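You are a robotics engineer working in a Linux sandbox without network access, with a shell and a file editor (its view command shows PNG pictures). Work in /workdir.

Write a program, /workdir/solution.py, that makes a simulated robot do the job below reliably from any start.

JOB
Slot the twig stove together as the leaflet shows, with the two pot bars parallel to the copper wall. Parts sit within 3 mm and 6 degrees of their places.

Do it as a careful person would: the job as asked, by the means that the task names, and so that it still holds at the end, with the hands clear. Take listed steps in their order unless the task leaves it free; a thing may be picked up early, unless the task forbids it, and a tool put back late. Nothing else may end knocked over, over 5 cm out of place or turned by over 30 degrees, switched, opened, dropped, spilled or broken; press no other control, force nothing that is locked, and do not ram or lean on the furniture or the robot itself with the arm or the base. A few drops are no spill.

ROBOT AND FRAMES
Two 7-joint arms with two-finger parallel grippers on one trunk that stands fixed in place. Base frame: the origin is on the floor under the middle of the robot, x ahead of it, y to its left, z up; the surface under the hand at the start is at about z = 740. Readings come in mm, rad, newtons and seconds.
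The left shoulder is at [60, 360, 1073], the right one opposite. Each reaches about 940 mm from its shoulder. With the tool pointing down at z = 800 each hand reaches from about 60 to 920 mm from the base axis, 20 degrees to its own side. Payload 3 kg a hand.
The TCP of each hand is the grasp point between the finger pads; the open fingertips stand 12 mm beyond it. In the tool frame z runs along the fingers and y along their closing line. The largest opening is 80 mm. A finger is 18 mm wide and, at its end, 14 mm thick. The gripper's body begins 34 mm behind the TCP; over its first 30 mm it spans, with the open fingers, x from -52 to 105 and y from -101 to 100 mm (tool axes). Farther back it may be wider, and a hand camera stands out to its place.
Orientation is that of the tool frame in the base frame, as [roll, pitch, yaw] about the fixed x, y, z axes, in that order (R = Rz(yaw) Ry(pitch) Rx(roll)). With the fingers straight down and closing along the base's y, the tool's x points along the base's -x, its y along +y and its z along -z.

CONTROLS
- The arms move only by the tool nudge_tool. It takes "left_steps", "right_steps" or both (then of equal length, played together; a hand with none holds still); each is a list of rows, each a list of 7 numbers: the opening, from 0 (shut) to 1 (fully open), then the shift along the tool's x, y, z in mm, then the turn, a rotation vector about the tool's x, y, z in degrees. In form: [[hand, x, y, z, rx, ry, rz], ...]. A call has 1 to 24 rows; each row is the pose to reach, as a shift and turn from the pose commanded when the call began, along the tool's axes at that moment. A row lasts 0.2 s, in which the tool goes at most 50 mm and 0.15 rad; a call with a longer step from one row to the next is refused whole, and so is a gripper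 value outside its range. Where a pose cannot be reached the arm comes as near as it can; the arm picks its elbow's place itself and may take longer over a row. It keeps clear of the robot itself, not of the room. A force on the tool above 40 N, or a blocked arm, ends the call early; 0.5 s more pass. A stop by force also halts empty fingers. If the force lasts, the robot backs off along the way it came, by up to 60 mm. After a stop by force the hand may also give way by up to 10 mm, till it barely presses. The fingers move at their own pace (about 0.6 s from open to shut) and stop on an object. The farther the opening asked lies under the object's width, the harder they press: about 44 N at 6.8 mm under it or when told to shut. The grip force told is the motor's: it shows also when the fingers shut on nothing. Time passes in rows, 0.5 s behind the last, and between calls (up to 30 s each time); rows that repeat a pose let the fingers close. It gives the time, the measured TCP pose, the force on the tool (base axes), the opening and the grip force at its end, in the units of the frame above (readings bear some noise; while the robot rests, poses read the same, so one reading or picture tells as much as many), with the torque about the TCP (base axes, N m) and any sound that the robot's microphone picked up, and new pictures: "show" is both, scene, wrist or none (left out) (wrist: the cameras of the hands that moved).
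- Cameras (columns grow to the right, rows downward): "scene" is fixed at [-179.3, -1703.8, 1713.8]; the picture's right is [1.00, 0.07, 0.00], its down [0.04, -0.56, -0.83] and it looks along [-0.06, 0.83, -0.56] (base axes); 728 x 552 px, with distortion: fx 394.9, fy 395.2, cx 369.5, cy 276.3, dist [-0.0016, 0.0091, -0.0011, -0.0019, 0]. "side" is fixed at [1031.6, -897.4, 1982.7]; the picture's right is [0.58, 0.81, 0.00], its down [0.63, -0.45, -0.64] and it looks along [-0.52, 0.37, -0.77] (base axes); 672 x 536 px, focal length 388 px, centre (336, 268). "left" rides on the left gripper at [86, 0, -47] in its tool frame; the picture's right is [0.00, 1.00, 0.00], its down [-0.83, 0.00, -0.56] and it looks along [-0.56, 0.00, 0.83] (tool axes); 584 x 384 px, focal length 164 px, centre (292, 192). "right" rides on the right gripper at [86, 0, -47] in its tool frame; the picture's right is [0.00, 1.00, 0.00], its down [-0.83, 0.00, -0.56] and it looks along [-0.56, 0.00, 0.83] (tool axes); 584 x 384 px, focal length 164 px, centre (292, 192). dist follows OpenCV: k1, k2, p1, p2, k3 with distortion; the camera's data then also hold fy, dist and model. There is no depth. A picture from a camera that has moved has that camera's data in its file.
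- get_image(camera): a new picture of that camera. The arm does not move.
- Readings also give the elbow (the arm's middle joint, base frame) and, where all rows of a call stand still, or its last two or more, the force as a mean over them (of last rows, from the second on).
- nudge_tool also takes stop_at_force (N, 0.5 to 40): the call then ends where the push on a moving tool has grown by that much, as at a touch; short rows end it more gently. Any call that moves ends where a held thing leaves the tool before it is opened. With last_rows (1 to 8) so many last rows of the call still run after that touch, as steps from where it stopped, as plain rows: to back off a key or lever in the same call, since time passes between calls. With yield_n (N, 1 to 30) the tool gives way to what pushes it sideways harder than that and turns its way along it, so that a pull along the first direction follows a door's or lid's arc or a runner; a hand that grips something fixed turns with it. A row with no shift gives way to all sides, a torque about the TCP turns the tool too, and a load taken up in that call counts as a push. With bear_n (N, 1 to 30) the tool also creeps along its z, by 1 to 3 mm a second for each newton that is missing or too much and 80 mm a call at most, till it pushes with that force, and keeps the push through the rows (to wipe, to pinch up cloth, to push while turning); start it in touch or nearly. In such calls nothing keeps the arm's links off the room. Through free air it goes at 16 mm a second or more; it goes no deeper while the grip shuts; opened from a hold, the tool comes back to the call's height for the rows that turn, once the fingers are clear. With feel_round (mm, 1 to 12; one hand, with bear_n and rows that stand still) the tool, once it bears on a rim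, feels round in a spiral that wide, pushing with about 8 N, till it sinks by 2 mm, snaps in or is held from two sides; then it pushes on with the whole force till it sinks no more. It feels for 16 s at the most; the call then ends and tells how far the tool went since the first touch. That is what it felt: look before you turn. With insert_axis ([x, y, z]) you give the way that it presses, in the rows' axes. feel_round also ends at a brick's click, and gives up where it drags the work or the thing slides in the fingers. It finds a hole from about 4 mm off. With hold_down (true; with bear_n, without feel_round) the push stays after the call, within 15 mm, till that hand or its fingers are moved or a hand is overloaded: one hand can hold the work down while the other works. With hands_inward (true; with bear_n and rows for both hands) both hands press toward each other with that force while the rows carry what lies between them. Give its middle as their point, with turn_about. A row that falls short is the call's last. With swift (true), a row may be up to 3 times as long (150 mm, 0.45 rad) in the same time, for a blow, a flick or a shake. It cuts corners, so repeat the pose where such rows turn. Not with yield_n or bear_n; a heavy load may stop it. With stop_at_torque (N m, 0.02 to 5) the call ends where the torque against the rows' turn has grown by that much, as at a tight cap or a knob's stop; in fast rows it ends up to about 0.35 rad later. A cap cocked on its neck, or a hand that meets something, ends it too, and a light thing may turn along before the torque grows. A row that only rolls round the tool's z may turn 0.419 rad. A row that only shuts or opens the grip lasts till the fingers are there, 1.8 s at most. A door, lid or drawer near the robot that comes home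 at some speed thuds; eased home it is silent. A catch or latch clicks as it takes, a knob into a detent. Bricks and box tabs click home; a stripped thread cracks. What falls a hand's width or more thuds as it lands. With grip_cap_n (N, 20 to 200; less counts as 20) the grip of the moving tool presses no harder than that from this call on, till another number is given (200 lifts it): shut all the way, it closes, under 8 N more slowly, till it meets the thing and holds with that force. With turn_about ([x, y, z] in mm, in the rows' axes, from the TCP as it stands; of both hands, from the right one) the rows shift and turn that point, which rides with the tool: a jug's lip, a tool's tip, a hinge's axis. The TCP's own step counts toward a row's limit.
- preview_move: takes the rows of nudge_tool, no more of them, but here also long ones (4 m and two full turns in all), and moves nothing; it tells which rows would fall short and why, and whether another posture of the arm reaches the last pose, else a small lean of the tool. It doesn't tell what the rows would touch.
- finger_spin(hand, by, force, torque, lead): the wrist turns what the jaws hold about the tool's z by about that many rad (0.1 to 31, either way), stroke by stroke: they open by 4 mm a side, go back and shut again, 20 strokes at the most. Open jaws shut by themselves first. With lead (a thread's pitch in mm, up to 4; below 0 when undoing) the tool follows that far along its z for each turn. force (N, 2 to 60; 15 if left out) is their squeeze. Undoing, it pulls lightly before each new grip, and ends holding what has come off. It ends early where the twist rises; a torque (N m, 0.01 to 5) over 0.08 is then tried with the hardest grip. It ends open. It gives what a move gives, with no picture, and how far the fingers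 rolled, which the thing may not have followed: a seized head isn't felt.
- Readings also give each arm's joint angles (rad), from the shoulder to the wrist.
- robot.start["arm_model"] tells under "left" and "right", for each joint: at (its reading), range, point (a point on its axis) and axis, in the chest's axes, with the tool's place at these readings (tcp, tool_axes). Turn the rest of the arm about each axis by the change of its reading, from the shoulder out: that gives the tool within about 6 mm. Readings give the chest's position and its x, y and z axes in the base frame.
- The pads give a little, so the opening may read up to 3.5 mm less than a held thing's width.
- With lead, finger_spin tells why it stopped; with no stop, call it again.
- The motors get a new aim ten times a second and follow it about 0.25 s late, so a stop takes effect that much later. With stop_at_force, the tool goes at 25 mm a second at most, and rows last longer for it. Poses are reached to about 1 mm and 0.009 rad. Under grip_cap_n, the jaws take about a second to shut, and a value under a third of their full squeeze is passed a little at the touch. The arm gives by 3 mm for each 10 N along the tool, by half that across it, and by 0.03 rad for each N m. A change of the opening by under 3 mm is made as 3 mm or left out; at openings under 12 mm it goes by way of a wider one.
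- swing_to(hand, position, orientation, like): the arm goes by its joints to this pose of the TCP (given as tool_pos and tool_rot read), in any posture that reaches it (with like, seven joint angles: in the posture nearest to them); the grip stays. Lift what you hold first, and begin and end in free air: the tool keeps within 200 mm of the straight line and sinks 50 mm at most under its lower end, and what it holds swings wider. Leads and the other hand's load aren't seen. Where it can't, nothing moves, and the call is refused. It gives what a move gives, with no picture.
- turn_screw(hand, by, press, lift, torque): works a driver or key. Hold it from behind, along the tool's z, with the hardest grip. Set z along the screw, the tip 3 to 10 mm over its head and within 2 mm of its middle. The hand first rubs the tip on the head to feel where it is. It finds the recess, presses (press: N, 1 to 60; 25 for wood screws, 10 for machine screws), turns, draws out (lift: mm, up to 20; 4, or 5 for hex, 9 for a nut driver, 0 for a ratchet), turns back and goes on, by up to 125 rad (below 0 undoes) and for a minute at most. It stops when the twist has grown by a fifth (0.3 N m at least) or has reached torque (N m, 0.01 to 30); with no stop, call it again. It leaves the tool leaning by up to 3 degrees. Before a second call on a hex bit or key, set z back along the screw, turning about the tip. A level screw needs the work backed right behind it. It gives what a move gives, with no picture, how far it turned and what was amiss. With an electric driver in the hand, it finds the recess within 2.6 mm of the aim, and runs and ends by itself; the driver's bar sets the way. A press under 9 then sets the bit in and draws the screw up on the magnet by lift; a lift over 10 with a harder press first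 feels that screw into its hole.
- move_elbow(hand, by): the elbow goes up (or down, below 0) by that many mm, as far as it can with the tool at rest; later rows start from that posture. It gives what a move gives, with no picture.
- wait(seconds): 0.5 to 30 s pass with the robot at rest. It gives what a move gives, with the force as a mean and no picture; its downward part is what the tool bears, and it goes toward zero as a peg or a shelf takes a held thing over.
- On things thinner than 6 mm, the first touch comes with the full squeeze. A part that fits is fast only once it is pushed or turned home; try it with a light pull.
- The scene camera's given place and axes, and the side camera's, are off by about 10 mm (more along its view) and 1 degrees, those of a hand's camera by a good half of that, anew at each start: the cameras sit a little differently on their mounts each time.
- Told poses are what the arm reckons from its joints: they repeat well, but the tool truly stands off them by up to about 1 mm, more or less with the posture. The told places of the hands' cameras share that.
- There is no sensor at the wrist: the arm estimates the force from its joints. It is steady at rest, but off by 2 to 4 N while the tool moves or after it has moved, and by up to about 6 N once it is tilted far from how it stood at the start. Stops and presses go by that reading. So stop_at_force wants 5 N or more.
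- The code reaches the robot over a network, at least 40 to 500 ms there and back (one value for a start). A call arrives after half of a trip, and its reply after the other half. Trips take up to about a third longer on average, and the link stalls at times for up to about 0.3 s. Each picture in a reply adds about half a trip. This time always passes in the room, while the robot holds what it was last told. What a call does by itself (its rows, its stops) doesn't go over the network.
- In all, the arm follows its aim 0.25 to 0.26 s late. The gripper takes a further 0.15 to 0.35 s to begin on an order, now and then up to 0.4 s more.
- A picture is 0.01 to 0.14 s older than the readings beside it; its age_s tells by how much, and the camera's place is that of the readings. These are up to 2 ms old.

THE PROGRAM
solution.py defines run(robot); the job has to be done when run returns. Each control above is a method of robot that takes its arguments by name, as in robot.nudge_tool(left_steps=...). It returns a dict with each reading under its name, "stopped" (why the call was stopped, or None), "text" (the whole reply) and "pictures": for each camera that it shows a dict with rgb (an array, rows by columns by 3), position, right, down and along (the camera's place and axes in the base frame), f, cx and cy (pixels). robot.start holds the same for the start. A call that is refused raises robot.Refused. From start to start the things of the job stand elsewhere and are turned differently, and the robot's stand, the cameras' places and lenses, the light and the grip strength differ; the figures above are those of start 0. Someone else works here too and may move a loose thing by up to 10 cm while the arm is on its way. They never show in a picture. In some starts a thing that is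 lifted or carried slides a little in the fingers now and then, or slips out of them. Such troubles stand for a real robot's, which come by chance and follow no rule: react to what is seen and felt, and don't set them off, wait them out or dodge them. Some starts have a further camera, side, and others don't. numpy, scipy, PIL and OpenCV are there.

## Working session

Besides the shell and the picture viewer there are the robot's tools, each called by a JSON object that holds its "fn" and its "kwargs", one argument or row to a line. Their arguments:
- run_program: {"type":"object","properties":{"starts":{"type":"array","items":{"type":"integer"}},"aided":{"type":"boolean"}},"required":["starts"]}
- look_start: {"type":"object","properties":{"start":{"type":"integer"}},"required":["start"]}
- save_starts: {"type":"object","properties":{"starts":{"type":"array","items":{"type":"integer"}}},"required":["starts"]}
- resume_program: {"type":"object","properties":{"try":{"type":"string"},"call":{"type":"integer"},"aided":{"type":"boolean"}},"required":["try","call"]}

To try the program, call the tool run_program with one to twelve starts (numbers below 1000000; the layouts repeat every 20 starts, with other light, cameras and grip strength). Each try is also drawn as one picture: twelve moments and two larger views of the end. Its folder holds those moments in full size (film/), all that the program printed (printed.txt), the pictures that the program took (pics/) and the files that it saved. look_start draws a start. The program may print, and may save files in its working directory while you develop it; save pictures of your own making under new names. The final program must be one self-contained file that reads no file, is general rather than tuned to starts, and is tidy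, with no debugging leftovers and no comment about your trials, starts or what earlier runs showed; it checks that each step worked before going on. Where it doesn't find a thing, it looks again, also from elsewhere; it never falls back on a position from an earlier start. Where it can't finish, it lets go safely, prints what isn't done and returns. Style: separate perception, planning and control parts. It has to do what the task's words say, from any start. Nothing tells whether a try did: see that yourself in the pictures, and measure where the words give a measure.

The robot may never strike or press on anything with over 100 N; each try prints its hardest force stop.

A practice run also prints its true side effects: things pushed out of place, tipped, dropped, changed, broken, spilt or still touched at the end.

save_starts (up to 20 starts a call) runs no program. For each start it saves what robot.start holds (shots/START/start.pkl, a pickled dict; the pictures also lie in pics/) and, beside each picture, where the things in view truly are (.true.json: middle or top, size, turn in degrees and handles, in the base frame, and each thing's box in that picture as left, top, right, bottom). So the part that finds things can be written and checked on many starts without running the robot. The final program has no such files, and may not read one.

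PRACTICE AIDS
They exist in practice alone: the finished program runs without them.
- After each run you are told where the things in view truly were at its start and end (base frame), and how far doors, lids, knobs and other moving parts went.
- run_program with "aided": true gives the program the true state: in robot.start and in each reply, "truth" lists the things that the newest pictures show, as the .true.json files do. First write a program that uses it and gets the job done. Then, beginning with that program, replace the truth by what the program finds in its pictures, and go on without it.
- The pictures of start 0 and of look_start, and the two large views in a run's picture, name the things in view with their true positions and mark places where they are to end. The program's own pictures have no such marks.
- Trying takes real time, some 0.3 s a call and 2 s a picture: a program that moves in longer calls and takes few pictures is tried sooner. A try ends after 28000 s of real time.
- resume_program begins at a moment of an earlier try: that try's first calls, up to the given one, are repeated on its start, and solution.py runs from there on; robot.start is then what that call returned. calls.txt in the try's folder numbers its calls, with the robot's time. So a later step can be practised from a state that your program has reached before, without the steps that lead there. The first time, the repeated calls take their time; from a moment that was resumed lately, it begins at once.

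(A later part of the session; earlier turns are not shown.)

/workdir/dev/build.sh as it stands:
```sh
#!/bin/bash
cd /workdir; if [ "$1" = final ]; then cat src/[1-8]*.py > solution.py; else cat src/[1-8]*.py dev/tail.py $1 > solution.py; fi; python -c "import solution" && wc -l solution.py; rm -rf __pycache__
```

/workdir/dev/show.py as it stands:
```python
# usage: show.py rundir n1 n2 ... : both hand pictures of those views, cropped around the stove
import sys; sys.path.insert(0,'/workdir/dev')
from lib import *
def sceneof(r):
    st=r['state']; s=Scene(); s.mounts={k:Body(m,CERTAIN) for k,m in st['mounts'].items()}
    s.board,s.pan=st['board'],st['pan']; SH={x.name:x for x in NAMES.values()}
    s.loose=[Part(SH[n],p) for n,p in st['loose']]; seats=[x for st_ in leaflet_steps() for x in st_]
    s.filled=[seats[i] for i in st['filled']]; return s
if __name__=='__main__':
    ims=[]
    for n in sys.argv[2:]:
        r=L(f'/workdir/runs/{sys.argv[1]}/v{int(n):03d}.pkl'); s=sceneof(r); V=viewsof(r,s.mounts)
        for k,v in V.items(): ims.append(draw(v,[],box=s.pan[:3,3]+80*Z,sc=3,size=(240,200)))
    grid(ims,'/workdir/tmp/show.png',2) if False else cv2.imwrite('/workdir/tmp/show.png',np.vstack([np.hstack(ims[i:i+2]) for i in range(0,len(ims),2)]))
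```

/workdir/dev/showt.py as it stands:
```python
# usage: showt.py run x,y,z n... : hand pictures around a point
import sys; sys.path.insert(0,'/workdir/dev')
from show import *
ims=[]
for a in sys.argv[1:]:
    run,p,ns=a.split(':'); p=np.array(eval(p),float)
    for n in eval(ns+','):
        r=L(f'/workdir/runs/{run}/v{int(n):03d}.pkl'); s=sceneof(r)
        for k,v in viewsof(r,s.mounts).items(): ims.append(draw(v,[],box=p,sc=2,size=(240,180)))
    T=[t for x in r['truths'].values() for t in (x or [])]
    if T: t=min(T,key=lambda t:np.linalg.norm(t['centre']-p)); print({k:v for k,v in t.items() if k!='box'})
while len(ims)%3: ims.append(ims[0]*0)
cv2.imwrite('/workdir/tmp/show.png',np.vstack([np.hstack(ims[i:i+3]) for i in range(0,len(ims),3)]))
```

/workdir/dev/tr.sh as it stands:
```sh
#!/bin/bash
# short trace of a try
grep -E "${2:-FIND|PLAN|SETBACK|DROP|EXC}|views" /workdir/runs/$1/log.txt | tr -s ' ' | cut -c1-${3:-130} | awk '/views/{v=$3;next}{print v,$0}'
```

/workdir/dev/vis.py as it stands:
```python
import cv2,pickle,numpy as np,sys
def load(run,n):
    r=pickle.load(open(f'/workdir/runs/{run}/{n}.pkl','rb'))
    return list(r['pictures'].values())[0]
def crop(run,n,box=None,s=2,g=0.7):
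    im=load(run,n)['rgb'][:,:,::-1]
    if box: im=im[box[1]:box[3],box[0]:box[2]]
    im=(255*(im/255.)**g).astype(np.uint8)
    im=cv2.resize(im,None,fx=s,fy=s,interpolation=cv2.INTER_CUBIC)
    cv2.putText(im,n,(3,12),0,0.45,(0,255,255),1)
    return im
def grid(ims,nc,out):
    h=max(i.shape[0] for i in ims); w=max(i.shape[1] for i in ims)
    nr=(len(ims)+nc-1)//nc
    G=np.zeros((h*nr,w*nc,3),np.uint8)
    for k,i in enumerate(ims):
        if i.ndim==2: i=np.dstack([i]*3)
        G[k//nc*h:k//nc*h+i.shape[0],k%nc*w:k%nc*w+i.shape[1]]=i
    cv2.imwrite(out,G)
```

{"fn": "run_program", "kwargs": {
  "starts": [54,55,56,57,58,59,61,64],
  "aided": true
}}

```text
start 54: the program ran to its end; ended at 783 s after 306 calls; force stops 0; side effects: none; picture: runs/020_start54/film.png
truly, at the start (base frame, mm): black fire basket middle [600.0, 294.0, 766.0], turned -45.0 degrees; grooved corner post middle [534.0, -5.0, 805.0], turned -90.0 degrees; grooved corner post middle [534.0, -65.0, 805.0], turned -90.0 degrees; grooved corner post middle [534.0, -125.0, 805.0], turned -90.0 degrees; grooved corner post middle [534.0, -185.0, 805.0], turned -90.0 degrees; vented stove wall middle [540.0, 410.0, 790.0], turned -90.0 degrees; vented stove wall middle [605.0, 410.0, 790.0], turned -90.0 degrees; vented stove wall middle [670.0, 410.0, 790.0], turned -90.0 degrees; copper feed wall middle [734.0, 410.0, 790.0], turned -90.0 degrees; black top frame middle [679.0, -45.0, 758.0], turned -90.0 degrees; pot bar middle [679.0, -155.0, 761.0], turned 0.0 degrees; pot bar middle [679.0, -210.0, 761.0], turned 0.0 degrees; square ash pan middle [654.0, 130.0, 765.0], turned -90.0 degrees; twig stove board middle [629.0, 130.0, 751.0], turned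 -90.0 degrees
truly, at the end (base frame, mm): black fire basket middle [654.0, 130.0, 778.0], turned 25.0 degrees; grooved corner post middle [708.0, 184.0, 817.0], turned -90.0 degrees; grooved corner post middle [600.0, 76.0, 817.0], turned -90.0 degrees; grooved corner post middle [600.0, 184.0, 817.0], turned -90.0 degrees; grooved corner post middle [708.0, 76.0, 817.0], turned 90.0 degrees; vented stove wall middle [654.0, 184.0, 822.0], turned 0.0 degrees; vented stove wall middle [654.0, 76.0, 822.0], turned 0.0 degrees; vented stove wall middle [709.0, 130.0, 822.0], turned -90.0 degrees; copper feed wall middle [600.0, 130.0, 822.0], turned -90.0 degrees; black top frame middle [671.0, -26.0, 758.0], turned 98.0 degrees; pot bar middle [679.0, -155.0, 761.0], turned 0.0 degrees; pot bar middle [679.0, -210.0, 761.0], turned 0.0 degrees
Setback: injected slip of the fire basket
Setback: injected slip of the top frame
Setback: no hand can bring a top frame to its place
Setback: the top frame is not seen where it was
Setback: the top frame is not seen where it was
Setback: the top frame is not seen where it was
Giving up: a top frame could not be put in
Not done; not in place: top frame, pot bar, pot bar

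start 55: the program ran to its end; ended at 811 s after 332 calls; force stops 0; side effects: none; picture: runs/020_start55/film.png
truly, at the start (base frame, mm): black fire basket middle [423.0, 120.0, 765.0], turned -18.0 degrees; grooved corner post middle [484.0, -5.0, 805.0], turned -90.0 degrees; grooved corner post middle [484.0, -65.0, 805.0], turned -90.0 degrees; grooved corner post middle [484.0, -125.0, 805.0], turned -90.0 degrees; grooved corner post middle [484.0, -185.0, 805.0], turned -90.0 degrees; vented stove wall middle [490.0, 410.0, 790.0], turned -90.0 degrees; vented stove wall middle [555.0, 410.0, 790.0], turned -90.0 degrees; vented stove wall middle [620.0, 410.0, 790.0], turned -90.0 degrees; copper feed wall middle [684.0, 410.0, 790.0], turned -90.0 degrees; black top frame middle [592.0, -60.0, 758.0], turned -79.0 degrees; pot bar middle [629.0, -155.0, 761.0], turned 0.0 degrees; pot bar middle [629.0, -210.0, 761.0], turned 0.0 degrees; square ash pan middle [604.0, 130.0, 765.0], turned -90.0 degrees; twig stove board middle [579.0, 130.0, 751.0], turned -90.0 degrees
truly, at the end (base frame, mm): black fire basket middle [604.0, 131.0, 778.0], turned 5.0 degrees; grooved corner post middle [658.0, 185.0, 817.0], turned -90.0 degrees; grooved corner post middle [659.0, 77.0, 817.0], turned -90.0 degrees; grooved corner post middle [550.0, 184.0, 817.0], turned -90.0 degrees; grooved corner post middle [550.0, 76.0, 817.0], turned -90.0 degrees; vented stove wall middle [604.0, 184.0, 822.0], turned 0.0 degrees; vented stove wall middle [605.0, 76.0, 822.0], turned 0.0 degrees; vented stove wall middle [658.0, 131.0, 822.0], turned -90.0 degrees; copper feed wall middle [550.0, 130.0, 822.0], turned -90.0 degrees;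 black top frame middle [629.0, -36.0, 758.0], turned 93.0 degrees; pot bar middle [629.0, -155.0, 761.0], turned 0.0 degrees; pot bar middle [629.0, -210.0, 761.0], turned 0.0 degrees; teal pack towel middle [615.0, -612.0, 761.0], its own corners [[711.0, -531.0, 741.0], [686.0, -605.0, 741.0], [575.0, -714.0, 758.0], [632.0, -541.0, 747.0]], 22% lying open
Setback: injected slip of the fire basket
Setback: injected slip of the corner post
Setback: the corner post is not seen in its place
Setback: injected slip of the top frame
Setback: the top frame is not seen where it was
Setback: the top frame is not seen where it was
Setback: the top frame is not seen where it was
Setback: the top frame is not seen where it was
Giving up: a top frame could not be put in
Not done; not in place: top frame, pot bar, pot bar

start 56: the program ran to its end; ended at 775 s after 361 calls; force stops 0; side effects: none; picture: runs/020_start56/film.png
truly, at the start (base frame, mm): black fire basket middle [617.0, 136.0, 766.0], turned -86.0 degrees; grooved corner post middle [634.0, -105.0, 805.0], turned -90.0 degrees; grooved corner post middle [634.0, -165.0, 805.0], turned -90.0 degrees; grooved corner post middle [634.0, -225.0, 805.0], turned -90.0 degrees; grooved corner post middle [634.0, -285.0, 805.0], turned -90.0 degrees; vented stove wall middle [640.0, 310.0, 790.0], turned -90.0 degrees; vented stove wall middle [705.0, 310.0, 790.0], turned -90.0 degrees; vented stove wall middle [770.0, 310.0, 790.0], turned -90.0 degrees; copper feed wall middle [834.0, 310.0, 790.0], turned -90.0 degrees; black top frame middle [779.0, -145.0, 758.0], turned -90.0 degrees; pot bar middle [779.0, -255.0, 761.0], turned 0.0 degrees; pot bar middle [779.0, -310.0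, 761.0], turned 0.0 degrees
truly, at the end (base frame, mm): black fire basket middle [755.0, 30.0, 778.0], turned -75.0 degrees; grooved corner post middle [808.0, 84.0, 817.0], turned 0.0 degrees; grooved corner post middle [700.0, -24.0, 817.0], turned -90.0 degrees; grooved corner post middle [700.0, 84.0, 817.0], turned 180.0 degrees; grooved corner post middle [808.0, -24.0, 817.0], turned -180.0 degrees; vented stove wall middle [808.0, 30.0, 822.0], turned -90.0 degrees; vented stove wall middle [753.0, -24.0, 822.0], turned 0.0 degrees; vented stove wall middle [754.0, 84.0, 822.0], turned 0.0 degrees; copper feed wall middle [700.0, 30.0, 822.0], turned -90.0 degrees; black top frame middle [754.0, 30.0, 873.0], turned -90.0 degrees; pot bar middle [776.0, 31.0, 879.0], turned 90.0 degrees; pot bar middle [732.0, 30.0, 879.0], turned 90.0 degrees
Setback: injected slip of the fire basket
Setback: injected slip of the corner post
Setback: stopped in row 4 (right hand): the held thing left the tool; the commanded pose is now the measured one
Setback: stopped in row 2 (right hand): the held thing left the tool; the commanded pose is now the measured one
Setback: the top frame is not seen where it was
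Setback: injected slip of the pot bar
The stove is assembled.

start 57: the program ran to its end; ended at 745 s after 360 calls; force stops 0; side effects: none; picture: runs/020_start57/film.png
truly, at the start (base frame, mm): black fire basket middle [574.0, 118.0, 765.0], turned -90.0 degrees; grooved corner post middle [634.0, -55.0, 805.0], turned -90.0 degrees; grooved corner post middle [634.0, -115.0, 805.0], turned -90.0 degrees; grooved corner post middle [634.0, -175.0, 805.0], turned -90.0 degrees; grooved corner post middle [634.0, -235.0, 805.0], turned -90.0 degrees; vented stove wall middle [640.0, 360.0, 790.0], turned -90.0 degrees; vented stove wall middle [705.0, 360.0, 790.0], turned -90.0 degrees; vented stove wall middle [770.0, 360.0, 790.0], turned -90.0 degrees; copper feed wall middle [834.0, 360.0, 790.0], turned -90.0 degrees; black top frame middle [770.0, -96.0, 758.0], turned -64.0 degrees; pot bar middle [779.0, -205.0, 761.0], turned 0.0 degrees; pot bar middle [779.0, -260.0, 761.0], turned 0.0 degrees; square ash pan middle [754.0, 80.0, 765.0], turned -90.0 degrees; twig stove board middle [729.0, 80.0, 751.0], turned -90.0 degrees
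truly, at the end (base frame, mm): black fire basket middle [753.0, 80.0, 778.0], turned 150.0 degrees; grooved corner post middle [700.0, 26.0, 817.0], turned -90.0 degrees; grooved corner post middle [700.0, 134.0, 817.0], turned -180.0 degrees; grooved corner post middle [808.0, 26.0, 817.0], turned 180.0 degrees; grooved corner post middle [808.0, 134.0, 817.0], turned 90.0 degrees; vented stove wall middle [808.0, 80.0, 822.0], turned -90.0 degrees; vented stove wall middle [754.0, 26.0, 822.0], turned 0.0 degrees; vented stove wall middle [754.0, 134.0, 822.0], turned 0.0 degrees; copper feed wall middle [700.0, 81.0, 822.0], turned -90.0 degrees; black top frame middle [753.0, 81.0, 873.0], turned -90.0 degrees; pot bar middle [776.0, 81.0, 879.0], turned 90.0 degrees; pot bar middle [732.0, 81.0, 879.0], turned 90.0 degrees
Setback: injected slip of the fire basket
Setback: injected slip of the corner post
Setback: the corner post lies another way round
Setback: injected slip of the top frame
Setback: injected slip of the pot bar
The stove is assembled.

start 58: the program ran to its end; ended at 697 s after 343 calls; force stops 0; side effects: none; picture: runs/020_start58/film.png
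truly, at the start (base frame, mm): black fire basket middle [590.0, -118.0, 766.0], turned 85.0 degrees; grooved corner post middle [634.0, -205.0, 805.0], turned -90.0 degrees; grooved corner post middle [634.0, -265.0, 805.0], turned -90.0 degrees; grooved corner post middle [634.0, -325.0, 805.0], turned -90.0 degrees; grooved corner post middle [634.0, -385.0, 805.0], turned -90.0 degrees; vented stove wall middle [640.0, 210.0, 790.0], turned -90.0 degrees; vented stove wall middle [705.0, 210.0, 790.0], turned -90.0 degrees; vented stove wall middle [770.0, 210.0, 790.0], turned -90.0 degrees; copper feed wall middle [834.0, 210.0, 790.0], turned -90.0 degrees; black top frame middle [807.0, -259.0, 758.0], turned -88.0 degrees; pot bar middle [779.0, -355.0, 761.0], turned 0.0 degrees; pot bar middle [779.0, -410.0, 761.0], turned 0.0 degrees; square ash pan middle [754.0, -70.0, 765.0], turned -90.0 degrees; twig stove board middle [729.0, -70.0, 751.0], turned -90.0 degrees
truly, at the end (base frame, mm): black fire basket middle [755.0, -70.0, 778.0], turned 95.0 degrees; grooved corner post middle [700.0, -16.0, 817.0], turned -90.0 degrees; grooved corner post middle [700.0, -124.0, 817.0], turned -90.0 degrees; grooved corner post middle [808.0, -16.0, 817.0], turned -180.0 degrees; grooved corner post middle [808.0, -124.0, 817.0], turned 180.0 degrees; vented stove wall middle [808.0, -70.0, 822.0], turned -90.0 degrees; vented stove wall middle [754.0, -124.0, 822.0], turned 0.0 degrees; vented stove wall middle [754.0, -16.0, 822.0], turned 0.0 degrees; copper feed wall middle [700.0, -69.0, 822.0], turned -90.0 degrees; black top frame middle [754.0, -70.0, 872.0], turned -90.0 degrees; pot bar middle [782.0, -82.0, 822.0], turned 179.0 degrees;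 pot bar middle [776.0, -69.0, 878.0], turned 90.0 degrees
Setback: injected slip of the fire basket
Setback: injected slip of the top frame
Setback: injected slip of the pot bar
Setback: no hand can bring a pot bar to its place
Setback: the fingers missed their grip
Setback: the fingers missed their grip
Setback: the fingers missed their grip
Giving up: a pot bar could not be put in
Not done; not in place: pot bar

start 59: the program ran to its end; ended at 750 s after 373 calls; force stops 0; side effects: none; picture: runs/020_start59/film.png
truly, at the start (base frame, mm): black fire basket middle [503.0, -26.0, 766.0], turned 39.0 degrees; grooved corner post middle [534.0, -205.0, 805.0], turned -90.0 degrees; grooved corner post middle [534.0, -265.0, 805.0], turned -90.0 degrees; grooved corner post middle [534.0, -325.0, 805.0], turned -90.0 degrees; grooved corner post middle [534.0, -385.0, 805.0], turned -90.0 degrees; vented stove wall middle [540.0, 210.0, 790.0], turned -90.0 degrees; vented stove wall middle [605.0, 210.0, 790.0], turned -90.0 degrees; vented stove wall middle [670.0, 210.0, 790.0], turned -90.0 degrees; copper feed wall middle [734.0, 210.0, 790.0], turned -90.0 degrees; black top frame middle [678.0, -236.0, 758.0], turned -105.0 degrees; pot bar middle [679.0, -355.0, 761.0], turned 0.0 degrees; pot bar middle [679.0, -410.0, 761.0], turned 0.0 degrees; square ash pan middle [654.0, -70.0, 765.0], turned -90.0 degrees; twig stove board middle [629.0, -70.0, 751.0], turned -90.0 degrees; twig stove leaflet middle [922.0, -12.0, 873.0], turned -98.0 degrees
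truly, at the end (base frame, mm): black fire basket middle [654.0, -70.0, 778.0], turned 34.0 degrees; grooved corner post middle [708.0, -124.0, 817.0], turned -90.0 degrees; grooved corner post middle [708.0, -16.0, 817.0], turned -90.0 degrees; grooved corner post middle [600.0, -16.0, 817.0], turned -90.0 degrees; grooved corner post middle [600.0, -124.0, 817.0], turned -91.0 degrees; vented stove wall middle [655.0, -15.0, 822.0], turned 0.0 degrees; vented stove wall middle [655.0, -124.0, 822.0], turned 0.0 degrees; vented stove wall middle [708.0, -70.0, 822.0], turned -90.0 degrees; copper feed wall middle [600.0, -70.0, 822.0], turned -90.0 degrees; black top frame middle [655.0, -70.0, 872.0], turned -90.0 degrees; pot bar middle [632.0, -70.0, 878.0], turned 90.0 degrees; pot bar middle [677.0, -69.0, 878.0], turned 90.0 degrees
Setback: injected slip of the fire basket
Setback: stopped in row 4 (right hand): the held thing left the tool; the commanded pose is now the measured one
Setback: injected slip of the top frame
Setback: stopped in row 5 (right hand): the held thing left the tool; the commanded pose is now the measured one
Setback: injected slip of the pot bar
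The stove is assembled.

start 61: the program ran to its end; ended at 259 s after 78 calls; force stops 0; side effects: none; picture: runs/020_start61/film.png
truly, at the start (base frame, mm): black fire basket middle [834.0, 222.0, 766.0], turned -121.0 degrees; grooved corner post middle [684.0, -55.0, 805.0], turned -90.0 degrees; grooved corner post middle [684.0, -115.0, 805.0], turned -90.0 degrees; grooved corner post middle [684.0, -175.0, 805.0], turned -90.0 degrees; grooved corner post middle [684.0, -235.0, 805.0], turned -90.0 degrees; vented stove wall middle [690.0, 360.0, 790.0], turned -90.0 degrees; vented stove wall middle [755.0, 360.0, 790.0], turned -90.0 degrees; vented stove wall middle [820.0, 360.0, 790.0], turned -90.0 degrees; copper feed wall middle [884.0, 360.0, 790.0], turned -90.0 degrees; black top frame middle [849.0, -103.0, 758.0], turned -172.0 degrees; pot bar middle [829.0, -205.0, 761.0], turned 0.0 degrees; pot bar middle [829.0, -260.0, 761.0], turned 0.0 degrees; twig stove board middle [779.0, 80.0, 751.0], turned -90.0 degrees; square ash pan middle [804.0, 80.0, 765.0], turned -90.0 degrees
truly, at the end (base frame, mm): black fire basket middle [809.0, 162.0, 776.0], turned -157.0 degrees; grooved corner post middle [684.0, -55.0, 805.0], turned -90.0 degrees; grooved corner post middle [684.0, -115.0, 805.0], turned -90.0 degrees; grooved corner post middle [684.0, -175.0, 805.0], turned -90.0 degrees; grooved corner post middle [684.0, -235.0, 805.0], turned -90.0 degrees; vented stove wall middle [690.0, 360.0, 790.0], turned -90.0 degrees; vented stove wall middle [755.0, 360.0, 790.0], turned -90.0 degrees; vented stove wall middle [820.0, 360.0, 790.0], turned -90.0 degrees; copper feed wall middle [884.0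, 360.0, 790.0], turned -90.0 degrees; black top frame middle [849.0, -103.0, 758.0], turned -172.0 degrees; pot bar middle [829.0, -205.0, 761.0], turned 0.0 degrees; pot bar middle [829.0, -260.0, 761.0], turned 0.0 degrees
Setback: injected slip of the fire basket
Setback: the fingers met something on their way down
Setback: the fingers met something on their way down
Setback: no hand can bring a fire basket to its place
Setback: the fingers met something on their way down
Giving up: a fire basket could not be put in
Not done; not in place: fire basket, corner post, corner post, corner post, corner post, vented wall, vented wall, vented wall, copper wall, top frame, pot bar, pot bar

start 64: the program ran to its end; ended at 796 s after 381 calls; force stops 0; side effects: none; picture: runs/020_start64/film.png
truly, at the start (base frame, mm): black fire basket middle [616.0, 83.0, 766.0], turned 121.0 degrees; grooved corner post middle [484.0, -205.0, 805.0], turned -90.0 degrees; grooved corner post middle [484.0, -265.0, 805.0], turned -90.0 degrees; grooved corner post middle [484.0, -325.0, 805.0], turned -90.0 degrees; grooved corner post middle [484.0, -385.0, 805.0], turned -90.0 degrees; vented stove wall middle [490.0, 210.0, 790.0], turned -90.0 degrees; vented stove wall middle [555.0, 210.0, 790.0], turned -90.0 degrees; vented stove wall middle [620.0, 210.0, 790.0], turned -90.0 degrees; copper feed wall middle [684.0, 210.0, 790.0], turned -90.0 degrees; black top frame middle [629.0, -245.0, 758.0], turned -90.0 degrees; pot bar middle [629.0, -355.0, 761.0], turned 0.0 degrees; pot bar middle [629.0, -410.0, 761.0], turned 0.0 degrees; square ash pan middle [604.0, -70.0, 765.0], turned -90.0 degrees; twig stove board middle [579.0, -70.0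, 751.0], turned -90.0 degrees; twig stove leaflet middle [883.0, -56.0, 873.0], turned -78.0 degrees
truly, at the end (base frame, mm): black fire basket middle [604.0, -70.0, 778.0], turned -168.0 degrees; grooved corner post middle [658.0, -124.0, 817.0], turned -91.0 degrees; grooved corner post middle [658.0, -16.0, 817.0], turned -90.0 degrees; grooved corner post middle [550.0, -124.0, 817.0], turned -91.0 degrees; grooved corner post middle [550.0, -16.0, 817.0], turned -90.0 degrees; vented stove wall middle [604.0, -16.0, 822.0], turned 0.0 degrees; vented stove wall middle [604.0, -123.0, 822.0], turned 0.0 degrees; vented stove wall middle [658.0, -70.0, 822.0], turned -90.0 degrees; copper feed wall middle [551.0, -69.0, 822.0], turned -90.0 degrees; black top frame middle [604.0, -70.0, 872.0], turned -90.0 degrees; pot bar middle [627.0, -337.0, 756.0], turned -1.0 degrees; pot bar middle [627.0, -153.0, 801.0], turned 90.0 degrees; teal pack towel middle [616.0, -812.0, 761.0], its own corners [[712.0, -731.0, 741.0], [686.0, -805.0, 741.0], [575.0, -914.0, 758.0], [632.0, -741.0, 747.0]], 22% lying open
Setback: injected slip of the fire basket
Setback: injected slip of the corner post
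Setback: injected slip of the top frame
Setback: injected slip of the pot bar
Setback: stopped in row 3 (right hand): the held thing left the tool; the commanded pose is now the measured one
Setback: the fingers missed their grip
Setback: the fingers missed their grip
Setback: the fingers missed their grip
Setback: the fingers missed their grip
Giving up: a pot bar could not be put in
Not done; not in place: pot bar, pot bar
```

```bash
cd /workdir; dev/build.sh final; for s in 54 55 56 59; do echo "== $s"; dev/tr.sh 020_start$s "FIND|SETBACK|DROP" 110; done
```

```text
1787 solution.py
== 54
6  55.8 DROP fire basket 1 [599.49 293.81 790.18]
6  55.8 SETBACK in put_in injected slip of the fire basket
9  80.0 FIND fire basket True [599.3 294.15 749.05 -0.03 -0.35 3.78]
39  445.1 DROP top frame 11 [667.16 43.36 894.66]
39  445.1 SETBACK in put_in injected slip of the top frame
42  466.9 FIND top frame True [766.45 107.64 794.98 32.52 37.37 77.15]
42  466.9 SETBACK in advance no hand can bring a top frame to its place
45  517.5 FIND top frame True [673.55 -39.14 768.74 16.41 2.52 4.18]
46  563.9 SETBACK in pick_up the top frame is not seen where it was
49  591.6 FIND top frame False [673.55 -39.14 768.74 16.41 2.52 4.18]
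55  663.7 FIND top frame True [669.98 -25.6 757.2 5.96 6.73 98.02]
56  706.3 SETBACK in pick_up the top frame is not seen where it was
59  729.3 FIND top frame True [670.07 -25.69 757.74 -1.66 8.08 8.04]
60  769.4 SETBACK in pick_up the top frame is not seen where it was
== 55
6  61.6 DROP fire basket 7 [449.24 121.45 889.35]
6  61.6 SETBACK in put_in injected slip of the fire basket
9  88.7 FIND fire basket True [450.13 121.68 748.56 -0.54 -0.1 -5.4 ]
16  180.2 DROP corner post 1 [484.4 -5.06 792.7 ]
16  180.2 SETBACK in put_in injected slip of the corner post
19  206.5 FIND corner post True [483.66 -5.35 748.79 0.07 0.26 0.29]
22  247.0 SETBACK in check the corner post is not seen in its place
25  268.7 FIND corner post True [657.63 184.46 761.08 0.06 -0.09 -0.29]
45  483.9 DROP top frame 12 [599. 58.39 894.12]
45  483.9 SETBACK in put_in injected slip of the top frame
48  504.0 FIND top frame True [ 630.89 -35.67 754.56 12.09 0.16 -176.34]
49  550.5 SETBACK in pick_up the top frame is not seen where it was
52  573.6 FIND top frame True [627.63 -35.71 758.16 7.74 5.59 93.7 ]
53  613.1 SETBACK in pick_up the top frame is not seen where it was
56  633.3 FIND top frame True [629.13 -36.79 759.87 -7.89 -1.08 93.25]
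57  675.3 SETBACK in pick_up the top frame is not seen where it was
60  695.7 FIND top frame False [629.13 -36.79 759.87 -7.89 -1.08 93.25]
66  760.8 FIND top frame True [627.82 -35.88 757.25 6.89 5.77 93.58]
67  802.1 SETBACK in pick_up the top frame is not seen where it was
== 56
6  61.5 DROP fire basket 5 [615.98 136.72 881.98]
6  61.5 SETBACK in put_in injected slip of the fire basket
9  87.9 FIND fire basket True [616.17 136.77 748.81 -0.38 0.76 -5.8 ]
13  152.9 DROP corner post 25 [806.22 -24.06 802.93]
13  152.9 SETBACK in put_in injected slip of the corner post
16  179.8 FIND corner post True [807.7 -23.45 760.93 -0.02 0.02 -0.51]
38  476.7 SETBACK in send stopped in row 4 (right hand): the held thing left the tool; the commanded pose is now 
41  504.7 FIND top frame True [ 763.1 -143.08 749.19 0.11 -0.08 87.12]
42  523.7 SETBACK in send stopped in row 2 (right hand): the held thing left the tool; the commanded pose is now 
45  551.0 FIND top frame True [ 761.47 -142.92 749.14 -0.02 -0.25 87.12]
46  562.6 SETBACK in pick_up the top frame is not seen where it was
49  586.4 FIND top frame True [ 808.86 -171.17 749.06 -0.09 -0. 88.83]
53  647.7 DROP pot bar 7 [ 778.31 -254.85 904.36]
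53  647.7 SETBACK in put_in injected slip of the pot bar
56  672.8 FIND pot bar True [ 777.79 -253.13 749.63 2.52 0.22 0.16]
== 59
6  67.2 DROP fire basket 3 [501.22 -25.6 835.54]
6  67.2 SETBACK in put_in injected slip of the fire basket
9  92.8 FIND fire basket True [502.16 -25.56 748.81 0.26 -0.34 0.85]
19  217.3 SETBACK in send stopped in row 4 (right hand): the held thing left the tool; the commanded pose is now 
22  245.6 FIND corner post True [ 533.96 -324.65 748.69 0.1 0.04 -2.19]
42  488.8 DROP top frame 7 [ 677.7 -235.99 893.04]
42  488.8 SETBACK in put_in injected slip of the top frame
45  513.3 FIND top frame True [ 676.76 -236.65 748.9 -0.12 -0.06 74.53]
46  539.0 SETBACK in send stopped in row 5 (right hand): the held thing left the tool; the commanded pose is now 
49  563.9 FIND top frame True [ 673.2 -261.01 749.4 -0.25 0.03 -107.02]
53  624.5 DROP pot bar 1 [ 679.25 -354.86 790.5 ]
53  624.5 SETBACK in put_in injected slip of the pot bar
56  648.6 FIND pot bar True [ 679.12 -354.54 749.44 0.67 0.07 0.03]
```

```bash
cd /workdir; for s in 57 58 61 64; do echo "== $s"; dev/tr.sh 020_start$s "FIND|SETBACK|DROP" 110; done; cat > dev/tru.py <<'E'
# tru.py run name n... : truth of things by name in views
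import pickle,sys
for n in sys.argv[3:]:
    d=pickle.load(open(f'/workdir/runs/{sys.argv[1]}/v{int(n):03d}.pkl','rb')); seen=set()
    for s,t in d['truths'].items():
        for x in t or []:
            k=str([x.get(k) for k in ('centre','yaw','tilt','foot_top_z')])
            if sys.argv[2] in x['name'] and k not in seen: seen.add(k); print(n,k)
E
python dev/tru.py 020_start54 frame 45 50; python dev/tru.py 020_start55 frame 55
```

```text
== 57
6  63.6 DROP fire basket 27 [753.74 80.03 833.58]
6  63.6 SETBACK in put_in injected slip of the fire basket
9  89.0 FIND fire basket True [753.22 80.18 759.94 -0.56 0.6 -0.05]
10  120.0 DROP corner post 16 [739.66 -68.02 879.75]
10  120.0 SETBACK in put_in injected slip of the corner post
13  150.4 FIND corner post True [753.37 -74.53 758.27 76.78 29.12 73.65]
14  188.0 SETBACK in pick_up the corner post lies another way round
17  204.2 FIND corner post True [753.92 -75.46 758.56 -33.48 77.34 -81.48]
43  541.5 DROP top frame 8 [766.12 -69.27 894.08]
43  541.5 SETBACK in put_in injected slip of the top frame
46  566.0 FIND top frame True [765.83 -69.81 754.73 2.75 -4.06 112.79]
50  623.7 DROP pot bar 7 [ 777.78 -203.92 902.34]
50  623.7 SETBACK in put_in injected slip of the pot bar
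53  647.8 FIND pot bar True [ 776.61 -204.22 749.35 1.28 -0.29 0.26]
== 58
6  65.7 DROP fire basket 13 [754.39 -69.51 881.86]
6  65.7 SETBACK in put_in injected slip of the fire basket
9  87.1 FIND fire basket True [754.86 -69.58 760.19 -0.02 -0.24 0. ]
35  394.8 DROP top frame 6 [ 806.67 -259.59 894.09]
35  394.8 SETBACK in put_in injected slip of the top frame
38  420.0 FIND top frame True [ 806.71 -260.12 748.86 -0.07 -0. 92.03]
42  481.4 DROP pot bar 19 [775.86 -93.3 906.09]
42  481.4 SETBACK in put_in injected slip of the pot bar
45  508.3 FIND pot bar True [ 931. -186.93 742.62 35.67 -36.45 -88.26]
48  570.2 SETBACK in advance no hand can bring a pot bar to its place
51  591.2 FIND pot bar True [ 778.54 -356.32 751.16 0.65 0.33 -0.08]
52  605.9 SETBACK in pick_up the fingers missed their grip
55  629.4 FIND pot bar True [ 777.18 -410.03 743.33 -0.51 -0.91 -0.22]
56  644.5 SETBACK in pick_up the fingers missed their grip
59  669.1 FIND pot bar True [ 777.86 -355.37 742.99 0.39 -0.27 0.08]
60  685.5 SETBACK in pick_up the fingers missed their grip
== 61
6  68.0 DROP fire basket 9 [818.94 151.22 882.06]
6  68.0 SETBACK in put_in injected slip of the fire basket
9  97.7 FIND fire basket True [810.59 160.77 758.96 -17.18 -1.73 -14.97]
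10  115.6 SETBACK in pick_up the fingers met something on their way down
13  138.6 FIND fire basket True [808.91 160.7 758.88 -0.08 27.09 175.96]
14  169.8 SETBACK in pick_up the fingers met something on their way down
17  192.9 FIND fire basket True [809.85 169.49 791.74 27.38 173.82 -29.58]
17  192.9 SETBACK in advance no hand can bring a fire basket to its place
20  230.9 FIND fire basket True [809.46 158.6 758.97 -18.24 -1.37 -7.61]
21  248.4 SETBACK in pick_up the fingers met something on their way down
== 64
6  55.8 DROP fire basket 2 [616.02 82.95 812.8 ]
6  55.8 SETBACK in put_in injected slip of the fire basket
9  78.1 FIND fire basket True [615.91 83.21 748.68 -0.15 -0.24 2.59]
13  143.7 DROP corner post 13 [ 636.17 -134.56 879.55]
13  143.7 SETBACK in put_in injected slip of the corner post
16  170.3 FIND corner post True [ 637.09 -133.83 759.67 -0.34 -0.03 87.54]
44  504.9 DROP top frame 17 [604.21 -70.62 894.65]
44  504.9 SETBACK in put_in injected slip of the top frame
47  529.2 FIND top frame True [603.63 -70.48 862.19 -0.29 0.18 -89.85]
48  555.3 DROP pot bar 19 [ 626.42 -117.92 903.14]
48  555.3 SETBACK in put_in injected slip of the pot bar
51  580.9 FIND pot bar True [ 757.01 -142.02 782.99 -35.87 -107.1 -93.86]
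52  628.3 SETBACK in send stopped in row 3 (right hand): the held thing left the tool; the commanded pose is now 
55  655.9 FIND pot bar True [ 626.87 -410.55 745.27 0.94 -3.8 -0.82]
56  670.9 SETBACK in pick_up the fingers missed their grip
59  694.4 FIND pot bar True [ 626.37 -355.56 747.58 -3.67 1.32 -0.3 ]
60  709.2 SETBACK in pick_up the fingers missed their grip
63  732.2 FIND pot bar True [ 626.6 -410.47 744.55 0.75 -3.82 -0.93]
64  747.4 SETBACK in pick_up the fingers missed their grip
67  771.1 FIND pot bar True [ 626.24 -355.54 747.59 -3.78 1.16 -0.23]
68  785.5 SETBACK in pick_up the fingers missed their grip
45 [[671.0, -26.0, 758.0], 98.0, 180, [749.0, 768.0]]
50 [[671.0, -26.0, 758.0], 98.0, 180, [749.0, 768.0]]
55 [[629.0, -36.0, 758.0], 93.0, 180, [749.0, 768.0]]
```

```bash
cd /workdir; dev/tr.sh 011_start38 "SETBACK" 60; ls runs/011_start38/v*.pkl | tail -1; python dev/tru.py 011_start38 "pot bar" 40 41 43 44 45 2>&1 | tail -8; echo; python dev/tru.py 020_start64 "pot bar" 53; python dev/tru.py 020_start61 basket 9 13 20;  python dev/tru.py 012_start21 copper 36 37 38| head -3; for r in 011_start38 012_start21 012_start38 020_start56 020_start59 020_start64; do grep -B3 "held thing left" runs/$r/log.txt | cut -c1-120; grep -n "left the tool" runs/$r/calls.txt | cut -c1-200; done; python dev/showt.py 020_start64:627,-345,756:53,54,55 020_start58:778,-380,756:49,50,51
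```

```text
38  422.6 SETBACK in send stopped in row 2 (right hand): the he
43  476.6 SETBACK in pick_up the fingers missed their grip
45  495.6 SETBACK in pick_up the fingers missed their grip
47  514.7 SETBACK in pick_up the fingers missed their grip
48  520.0 SETBACK in fill the pot bar could not be put in
runs/011_start38/v048.pkl
41 [[779.0, -355.0, 761.0], 0.0, 0, [749.0, 773.0]]
41 [[776.0, -69.0, 915.0], 90.0, 1, [902.0, 927.0]]
43 [[779.0, -355.0, 761.0], 0.0, 0, [749.0, 773.0]]
43 [[776.0, -70.0, 878.0], 90.0, 0, [866.0, 890.0]]
44 [[779.0, -355.0, 761.0], 0.0, 0, [749.0, 773.0]]
44 [[776.0, -70.0, 878.0], 90.0, 0, [866.0, 890.0]]
45 [[779.0, -355.0, 761.0], 0.0, 0, [749.0, 773.0]]
45 [[776.0, -70.0, 878.0], 90.0, 0, [866.0, 890.0]]

53 [[627.0, -337.0, 756.0], -1.0, 110, [749.0, 762.0]]
53 [[627.0, -153.0, 801.0], 90.0, 90, [749.0, 853.0]]
9 [[811.0, 165.0, 775.0], -148.0, 17, [744.0, 806.0]]
13 [[809.0, 164.0, 775.0], -152.0, 17, [745.0, 806.0]]
20 [[809.0, 163.0, 776.0], -154.0, 18, [744.0, 807.0]]
 416.9   mv r 2   [ 778.1 -354.4  816.3] err [-0.44  0.51 -0.73] 0.1 w 21.8 F [-0.2, -0.3, -0.4] j [ 0.14  0.86 -0.17  1
 419.3   mv r 4 9.0  [ 779.  -355.4  777.6] err [ 0.46 -0.49  0.57] 0.2 w 21.8 F [0.1, -0.3, 1.1] j [ 0.13  0.94 -0.15  
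 421.1   mv r 3   [ 778.9 -355.3  777.6] err [-0.1  0.1  0. ] 0.0 w 3.5 F [0.0, -0.7, 0.9] j [ 0.13  0.94 -0.15  1.42  0
 422.6 SETBACK in send stopped in row 2 (right hand): the held thing left the tool; the commanded pose is now the measur
 364.7   mv l 5 9.0  [878.1 359.8 820.1] err [-0.06  0.01 -0.29] 0.3 w 29.7 F [1.3, 1.0, -0.5] j [-0.09  1.28  0.22  0.6
 366.4   mv l 3   [878.7 359.8 820.6] err [0.6 0.  0.5] 0.3 w 1.8 F [10.1, 1.2, -0.4] j [-0.09  1.28  0.22  0.67 -0.24  
 367.9   mv l 2 20.0  [878.  360.1 837.2] err [-0.7  0.3 -1.4] 0.2 w 1.8 F [1.0, -0.4, -2.2] j [-0.09  1.24  0.22  0.71 
 369.7 SETBACK in send stopped in row 5 (left hand): the held thing left the tool; the commanded pose is now the measure
 387.0   mv r 5 9.0  [ 808.7 -299.8  766.5] err [-0.04 -0.17 -0.06] 0.2 w 20.7 F [0.3, -0.2, 0.5] j [ 0.15  1.06 -0.1   
 388.9   mv r 3   [ 808.8 -299.8  766.9] err [0.1 0.  0.4] 0.2 w 2.3 F [0.2, 0.4, 0.3] j [ 0.15  1.06 -0.1   1.21  0.12 
 390.4   mv r 2 20.0  [ 808.7 -299.9  784. ] err [-0.1 -0.1 -0.9] 0.3 w 2.3 F [-2.3, 0.2, -4.4] j [ 0.15  1.03 -0.11  1.
 393.1 SETBACK in send stopped in row 8 (right hand): the held thing left the tool; the commanded pose is now the measur
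 471.8   mv r 5 9.0  [ 737.5 -145.2  766.9] err [-0.43 -0.35 -0.19] 0.4 w 20.7 F [0.0, -0.5, 1.5] j [ 0.11  0.94  0.24  
 473.6   mv r 3   [ 737.3 -145.2  766.9] err [-0.2  0.   0. ] 0.2 w 2.2 F [-0.6, -0.3, 1.7] j [ 0.11  0.94  0.24  1.47 -
 475.1   mv r 2 20.0  [ 737.7 -144.6  784.8] err [ 0.4  0.6 -0.1] 0.1 w 2.2 F [-0.1, -0.6, -4.2] j [ 0.11  0.91  0.25  1
 476.7 SETBACK in send stopped in row 4 (right hand): the held thing left the tool; the commanded pose is now the measur
--
 517.8   mv r 2   [ 722.  -141.3  807. ] err [-0.4   0.02 -0.07] 0.2 w 20.9 F [0.2, 0.1, 1.1] j [ 0.1   0.82  0.26  1.57
 520.2   mv r 4 9.0  [ 722.8 -141.9  766.4] err [ 0.4  -0.58 -0.67] 0.2 w 20.9 F [-0.7, -0.5, 0.5] j [ 0.12  0.9   0.24 
 522.0   mv r 3   [ 722.9 -141.7  766.6] err [0.1 0.2 0.2] 0.2 w 2.2 F [-1.1, -0.3, 0.9] j [ 0.11  0.9   0.24  1.53 -0.2
 523.7 SETBACK in send stopped in row 2 (right hand): the held thing left the tool; the commanded pose is now the measur
 212.8   mv r 4 9.0  [ 534.4 -324.6  836. ] err [-0.54  0.03  0.05] 0.2 w 34.3 F [1.6, -0.1, 1.3] j [ 0.15  0.24 -0.07  
 214.3   mv r 3   [ 534.3 -324.5  836. ] err [-0.1  0.1  0. ] 0.1 w 15.9 F [1.4, 0.2, 1.6] j [ 0.15  0.24 -0.07  2.48  0
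 215.7   mv r 2 20.0  [ 534.6 -324.8  854.6] err [ 0.3 -0.3  0.6] 0.0 w 15.9 F [0.5, 0.2, -1.9] j [ 0.15  0.19 -0.07  2.
 217.3 SETBACK in send stopped in row 4 (right hand): the held thing left the tool; the commanded pose is now the measur
--
 534.1   mv r 5 9.0  [ 666.5 -276.4  766.7] err [ 0.46 -0.07 -0.21] 0.3 w 20.3 F [2.3, -0.1, -0.2] j [ 0.26  0.69 -0.12 
 535.8   mv r 3   [ 666.4 -276.4  766.6] err [-0.1  0.  -0.1] 0.5 w 2.3 F [2.2, -1.2, -0.2] j [ 0.26  0.69 -0.12  1.94  
 537.3   mv r 2 20.0  [ 666.4 -276.4  784.7] err [0.  0.  0.1] 0.2 w 2.3 F [1.2, 0.3, -3.5] j [ 0.26  0.64 -0.12  1.95  
 539.0 SETBACK in send stopped in row 5 (right hand): the held thing left the tool; the commanded pose is now the measur
 624.3   mv r 4 9.0  [ 627.5 -355.   775.8] err [-0.12 -0.38  0.04] 0.2 w 21.8 F [0.5, -0.3, 1.1] j [ 0.43  0.63 -0.39  
 625.9   mv r 3   [ 627.6 -354.6  776. ] err [0.1 0.4 0.2] 0.2 w 3.3 F [0.7, 0.5, 1.0] j [ 0.43  0.62 -0.39  2.1   0.47 
 627.2   mv r 2 20.0  [ 627.8 -354.8  794. ] err [ 0.2 -0.2  0. ] 0.1 w 3.3 F [0.6, 0.0, 0.2] j [ 0.45  0.58 -0.42  2.11
 628.3 SETBACK in send stopped in row 3 (right hand): the held thing left the tool; the commanded pose is now the measur
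{'name': 'pot bar', 'centre': [627.0, -337.0, 756.0], 'size': [116.0, 4.0, 24.0], 'yaw': -1.0, 'tilt': 110, 'foot_top_z': [749.0, 762.0]}
{'name': 'grooved corner post', 'centre': [808.0, -124.0, 817.0], 'size': [16.0, 16.0, 112.0], 'yaw': 180.0, 'tilt': 0, 'foot_top_z': [761.0, 873.0]}Traceback (most recent call last):
  File "/workdir/dev/tru.py", line 4, in <module>
    d=pickle.load(open(f'/workdir/runs/{sys.argv[1]}/v{int(n):03d}.pkl','rb')); seen=set()
                  ~~~~^^^^^^^^^^^^^^^^^^^^^^^^^^^^^^^^^^^^^^^^^^^^^^^^^^^^^^^
FileNotFoundError: [Errno 2] No such file or directory: '/workdir/runs/012_start21/v036.pkl'
```

View /workdir/tmp/show.png

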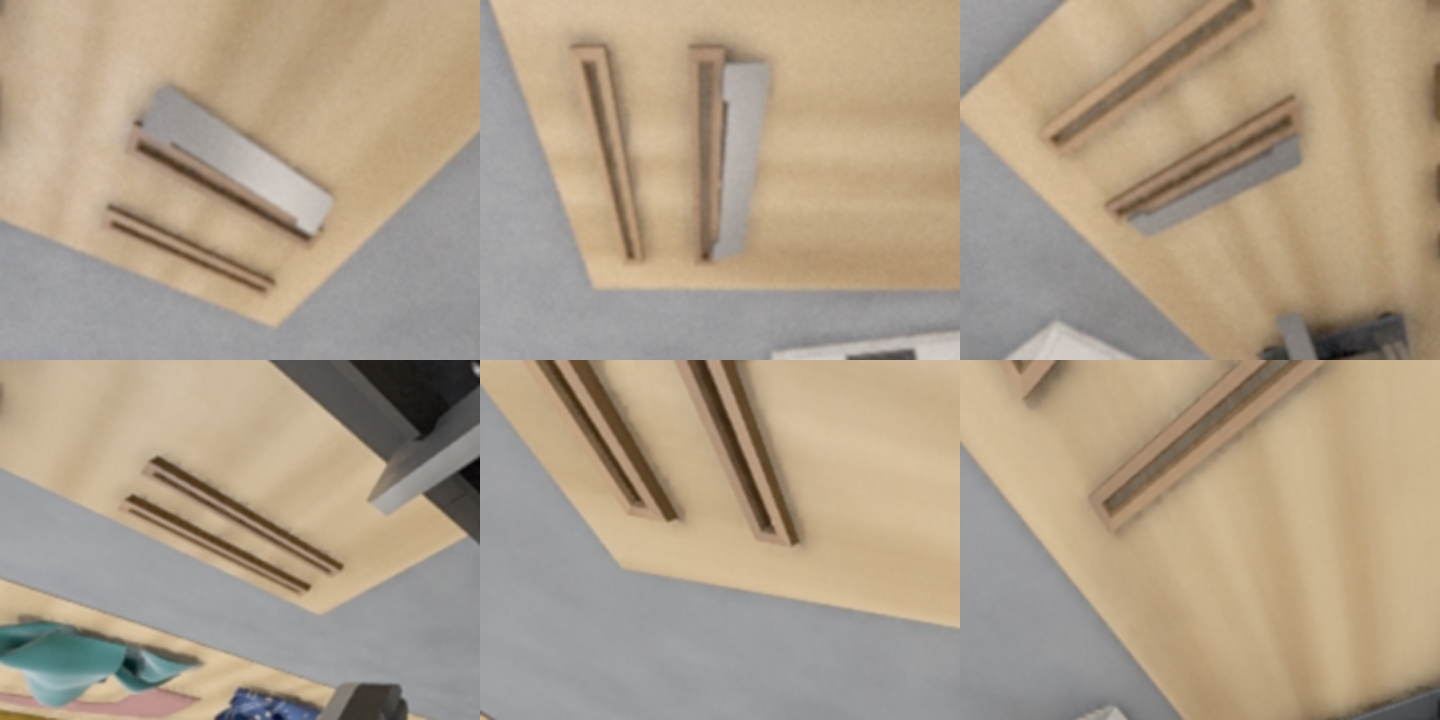

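```bash
cd /workdir; cp -r src tmp/src_020; cat dev/lib.py dev/show.py dev/t_held.py dev/drops.py dev/t_find.py | cut -c1-220
```

```text
import glob,pickle,time,json,sys,os
for _f in sorted(glob.glob('/workdir/src/[1-8]*.py')): exec(compile(open(_f).read(),_f,'exec'))
np.set_printoptions(precision=2,suppress=True,linewidth=200)
from vis import grid
NAMES={'black fire basket':BASKET,'grooved corner post':POST,'vented stove wall':VENTED_WALL,'copper feed wall':COPPER_WALL,'black top frame':FRAME,'pot bar':BAR,'square ash pan':PAN,'twig stove board':BOARD}
def L(f): return pickle.load(open(f,'rb'))
def toolof(r,s): return compose(r[s+'_tool_pos'],Rotation.from_euler('xyz',r[s+'_tool_rot']).as_matrix())
def viewsof(r,mounts):
    hands=sum((hand_solid(r[s+'_width']).at(toolof(r,s)) for s in SHOULDERS),Boxes())
    return {s:View(r['pictures'][s],toolof(r,s),r[s+'_width'],mounts[s],hands) for s in SHOULDERS if s in r['pictures']}
def truthof(k):
    T={}
    for f in glob.glob(f'/workdir/shots/{k}/pics/*.true.json'):
        t=json.load(open(f)); t=t if isinstance(t,list) else t['things']
        for x in t: T[x['name'],tuple(x['centre'])]=x
    return list(T.values())
def draw(view,bodies,scenery=Boxes(),box=None,sc=2,size=(300,220)):
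    sol=sum((b.solid for b in bodies),scenery)
    if box is None: box=(0,0,584,384)
    elif len(box)==3:
        c=np.clip(view.project(np.array(box))[0]-np.array(size)/2,0,np.array([584,384])-size).astype(int); box=(*c,*(c+size))
    im=cv2.resize((255*(np.clip(view.image[box[1]:box[3],box[0]:box[2],::-1],0,255)/255)**.65).astype('u1'),None,fx=sc,fy=sc,interpolation=cv2.INTER_CUBIC)
    for b in bodies:
        t=view.trace(b.shape,b.pose,sol)
        o,s=view.seek_edges(t,1.5)
        for u,ok,ol in zip(t.pixels,(s>0)&(abs(o)<1),t.outline):
            x,y=np.round((u-box[:2]+.5)*sc-.5).astype(int)
            cv2.circle(im,(int(x),int(y)),1,((0,255,0) if ok else (0,0,255)) if ol else ((255,200,0) if ok else (255,0,255)),-1)
    return im
# usage: show.py rundir n1 n2 ... : both hand pictures of those views, cropped around the stove
import sys; sys.path.insert(0,'/workdir/dev')
from lib import *
def sceneof(r):
    st=r['state']; s=Scene(); s.mounts={k:Body(m,CERTAIN) for k,m in st['mounts'].items()}
    s.board,s.pan=st['board'],st['pan']; SH={x.name:x for x in NAMES.values()}
    s.loose=[Part(SH[n],p) for n,p in st['loose']]; seats=[x for st_ in leaflet_steps() for x in st_]
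    s.filled=[seats[i] for i in st['filled']]; return s
if __name__=='__main__':
    ims=[]
    for n in sys.argv[2:]:
        r=L(f'/workdir/runs/{sys.argv[1]}/v{int(n):03d}.pkl'); s=sceneof(r); V=viewsof(r,s.mounts)
        for k,v in V.items(): ims.append(draw(v,[],box=s.pan[:3,3]+80*Z,sc=3,size=(240,200)))
    grid(ims,'/workdir/tmp/show.png',2) if False else cv2.imwrite('/workdir/tmp/show.png',np.vstack([np.hstack(ims[i:i+2]) for i in range(0,len(ims),2)]))
import sys; sys.path.insert(0,'/workdir/dev')
from show import *
MID={POST:56,BASKET:17,VENTED_WALL:40.8,COPPER_WALL:40.8,FRAME:9.3,BAR:11.8}
INV={v:k for k,v in NAMES.items()}
def cases(pat):
    for d in sorted(glob.glob(f'/workdir/runs/{pat}')):
        for f in sorted(glob.glob(d+'/v*.pkl')):
            r=L(f)
            if r['state']['carried']: yield f,r
def true_of(r,shape,near):
    T=[t for s in r['truths'].values() for t in (s or []) if t['name']==INV[shape]]
    return min(T,key=lambda t:np.linalg.norm(t['centre']-near)) if T else None
if __name__=='__main__':
  n=0;prev=None
  for f,r in cases(sys.argv[1]):
    side,i,grip=r['state']['carried']; s=sceneof(r); part=s.loose[i]; tool=toolof(r,side)
    nom=apply(tool@inverse(grip),[0,0,MID[part.shape]]); t=true_of(r,part.shape,nom)
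    first=np.allclose(r['state']['in_hand'],inverse(grip)); n+=first
    d=t['centre']-nom
    if np.linalg.norm(d-(0 if first else prev))>2: print(f[18:],'FIRST' if first else '     ',part.shape.name,d,'tilt',t['tilt'],'tooltilt',round(np.degrees(np.arccos(-tool[2,2]))))
    prev=d
  print(n,'carries')
# the drop cases of the exp5 runs: (dir, view numbers, shape, row, truth)
import sys,re; sys.path.insert(0,'/workdir/dev')
from t_held import *
def drops(pat='013*'):
    out=[]
    for d in sorted(glob.glob('/workdir/runs/'+pat)):
        ns=None
        for l in open(d+'/log.txt'):
            if 'DROP' in l: ns=[]; k=int(re.search(r' (\d+) \[',l)[1])
            elif 'left the tool' in l: ns=[]; k=-1
            elif ' views ' in l and ns is not None: ns.append(int(l.split()[-1]))
            elif 'FIND' in l and ns:
                rs=[L(d+f'/v{n:03d}.pkl') for n in ns]; s=sceneof(rs[-1]); part=s.loose[rs[-1]['state']['astray']]
                before=[t for n in range(1,ns[0]) for x in L(d+f'/v{n:03d}.pkl')['truths'].values() for t in x or [] if t['name']==INV[part.shape]]
                T=[t for r in rs for x in r['truths'].values() for t in x or [] if t['name']==INV[part.shape]]
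                new=[t for t in T if all(np.linalg.norm(np.subtract(t['centre'],b['centre']))>6 for b in before)]
                t=min(new or T,key=lambda t:np.linalg.norm(t['centre'][:2]-part.pose[:2,3]))
                out.append((d,ns,k,t)); ns=None
    return out
if __name__=='__main__':
    D=drops('01[237]*'); pickle.dump(D,open('/workdir/tmp/drops.pkl','wb'))
    for n in sorted({x[3]['name'] for x in D}):
        print(n,[(k,t['tilt'],int(t['centre'][2])) for d,ns,k,t in sorted(D,key=lambda x:x[2]) if t['name']==n])
import sys; sys.path.insert(0,'/workdir/dev')
import lib
from t_held import *
from multiprocessing import Pool
def one(a):
    d,ns,k,t=a; rs=[L(d+f'/v{n:03d}.pkl') for n in ns]; s=sceneof(rs[-1]); part=s.loose[rs[-1]['state']['astray']]
    V=[v for r in rs for v in viewsof(r,s.mounts).values()]
    for v in V: s.take_bearings([v])
    seen=[]; mc=lib.most_convincing
    lib.most_convincing=lambda bs: mc(seen.append(b) or b for b in bs)
    seats=[x for st in leaflet_steps() for x in st if x.shape is part.shape][:1]
    t0=time.process_time(); ok=s.find(V,part,seats,part.pose,NEARBY); t0=time.process_time()-t0; lib.most_convincing=mc
    err=lambda p: np.linalg.norm(apply(p,[0,0,MID[part.shape]])-t['centre'])
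    good=max([(b.support,b.in_view) for b in seen if err(b.pose)<4],default=(0,0)); bad=max([(b.support,b.in_view,err(b.pose)) for b in seen if err(b.pose)>=4],default=(0,0,0))
    tilt=np.degrees(np.arccos(part.pose[2,2]))
    flag=not ok or err(part.pose)>3 or t['tilt']>5 or good[0]-bad[0]<.15
    return flag and f"{d[14:]}:{ns[0]} {part.shape.name} tilt {t['tilt']}/{tilt:.0f} {ok} err {err(part.pose):.1f} good {np.array(good)} bad {np.array(bad)} t {t0:.0f}"
if __name__=='__main__':
    for l in Pool(2).imap(one,[x for x in L('/workdir/tmp/drops.pkl') if len(sys.argv)<2 or sys.argv[1] in x[3]['name']]):
        if l: print(' '.join(l.split()))
```

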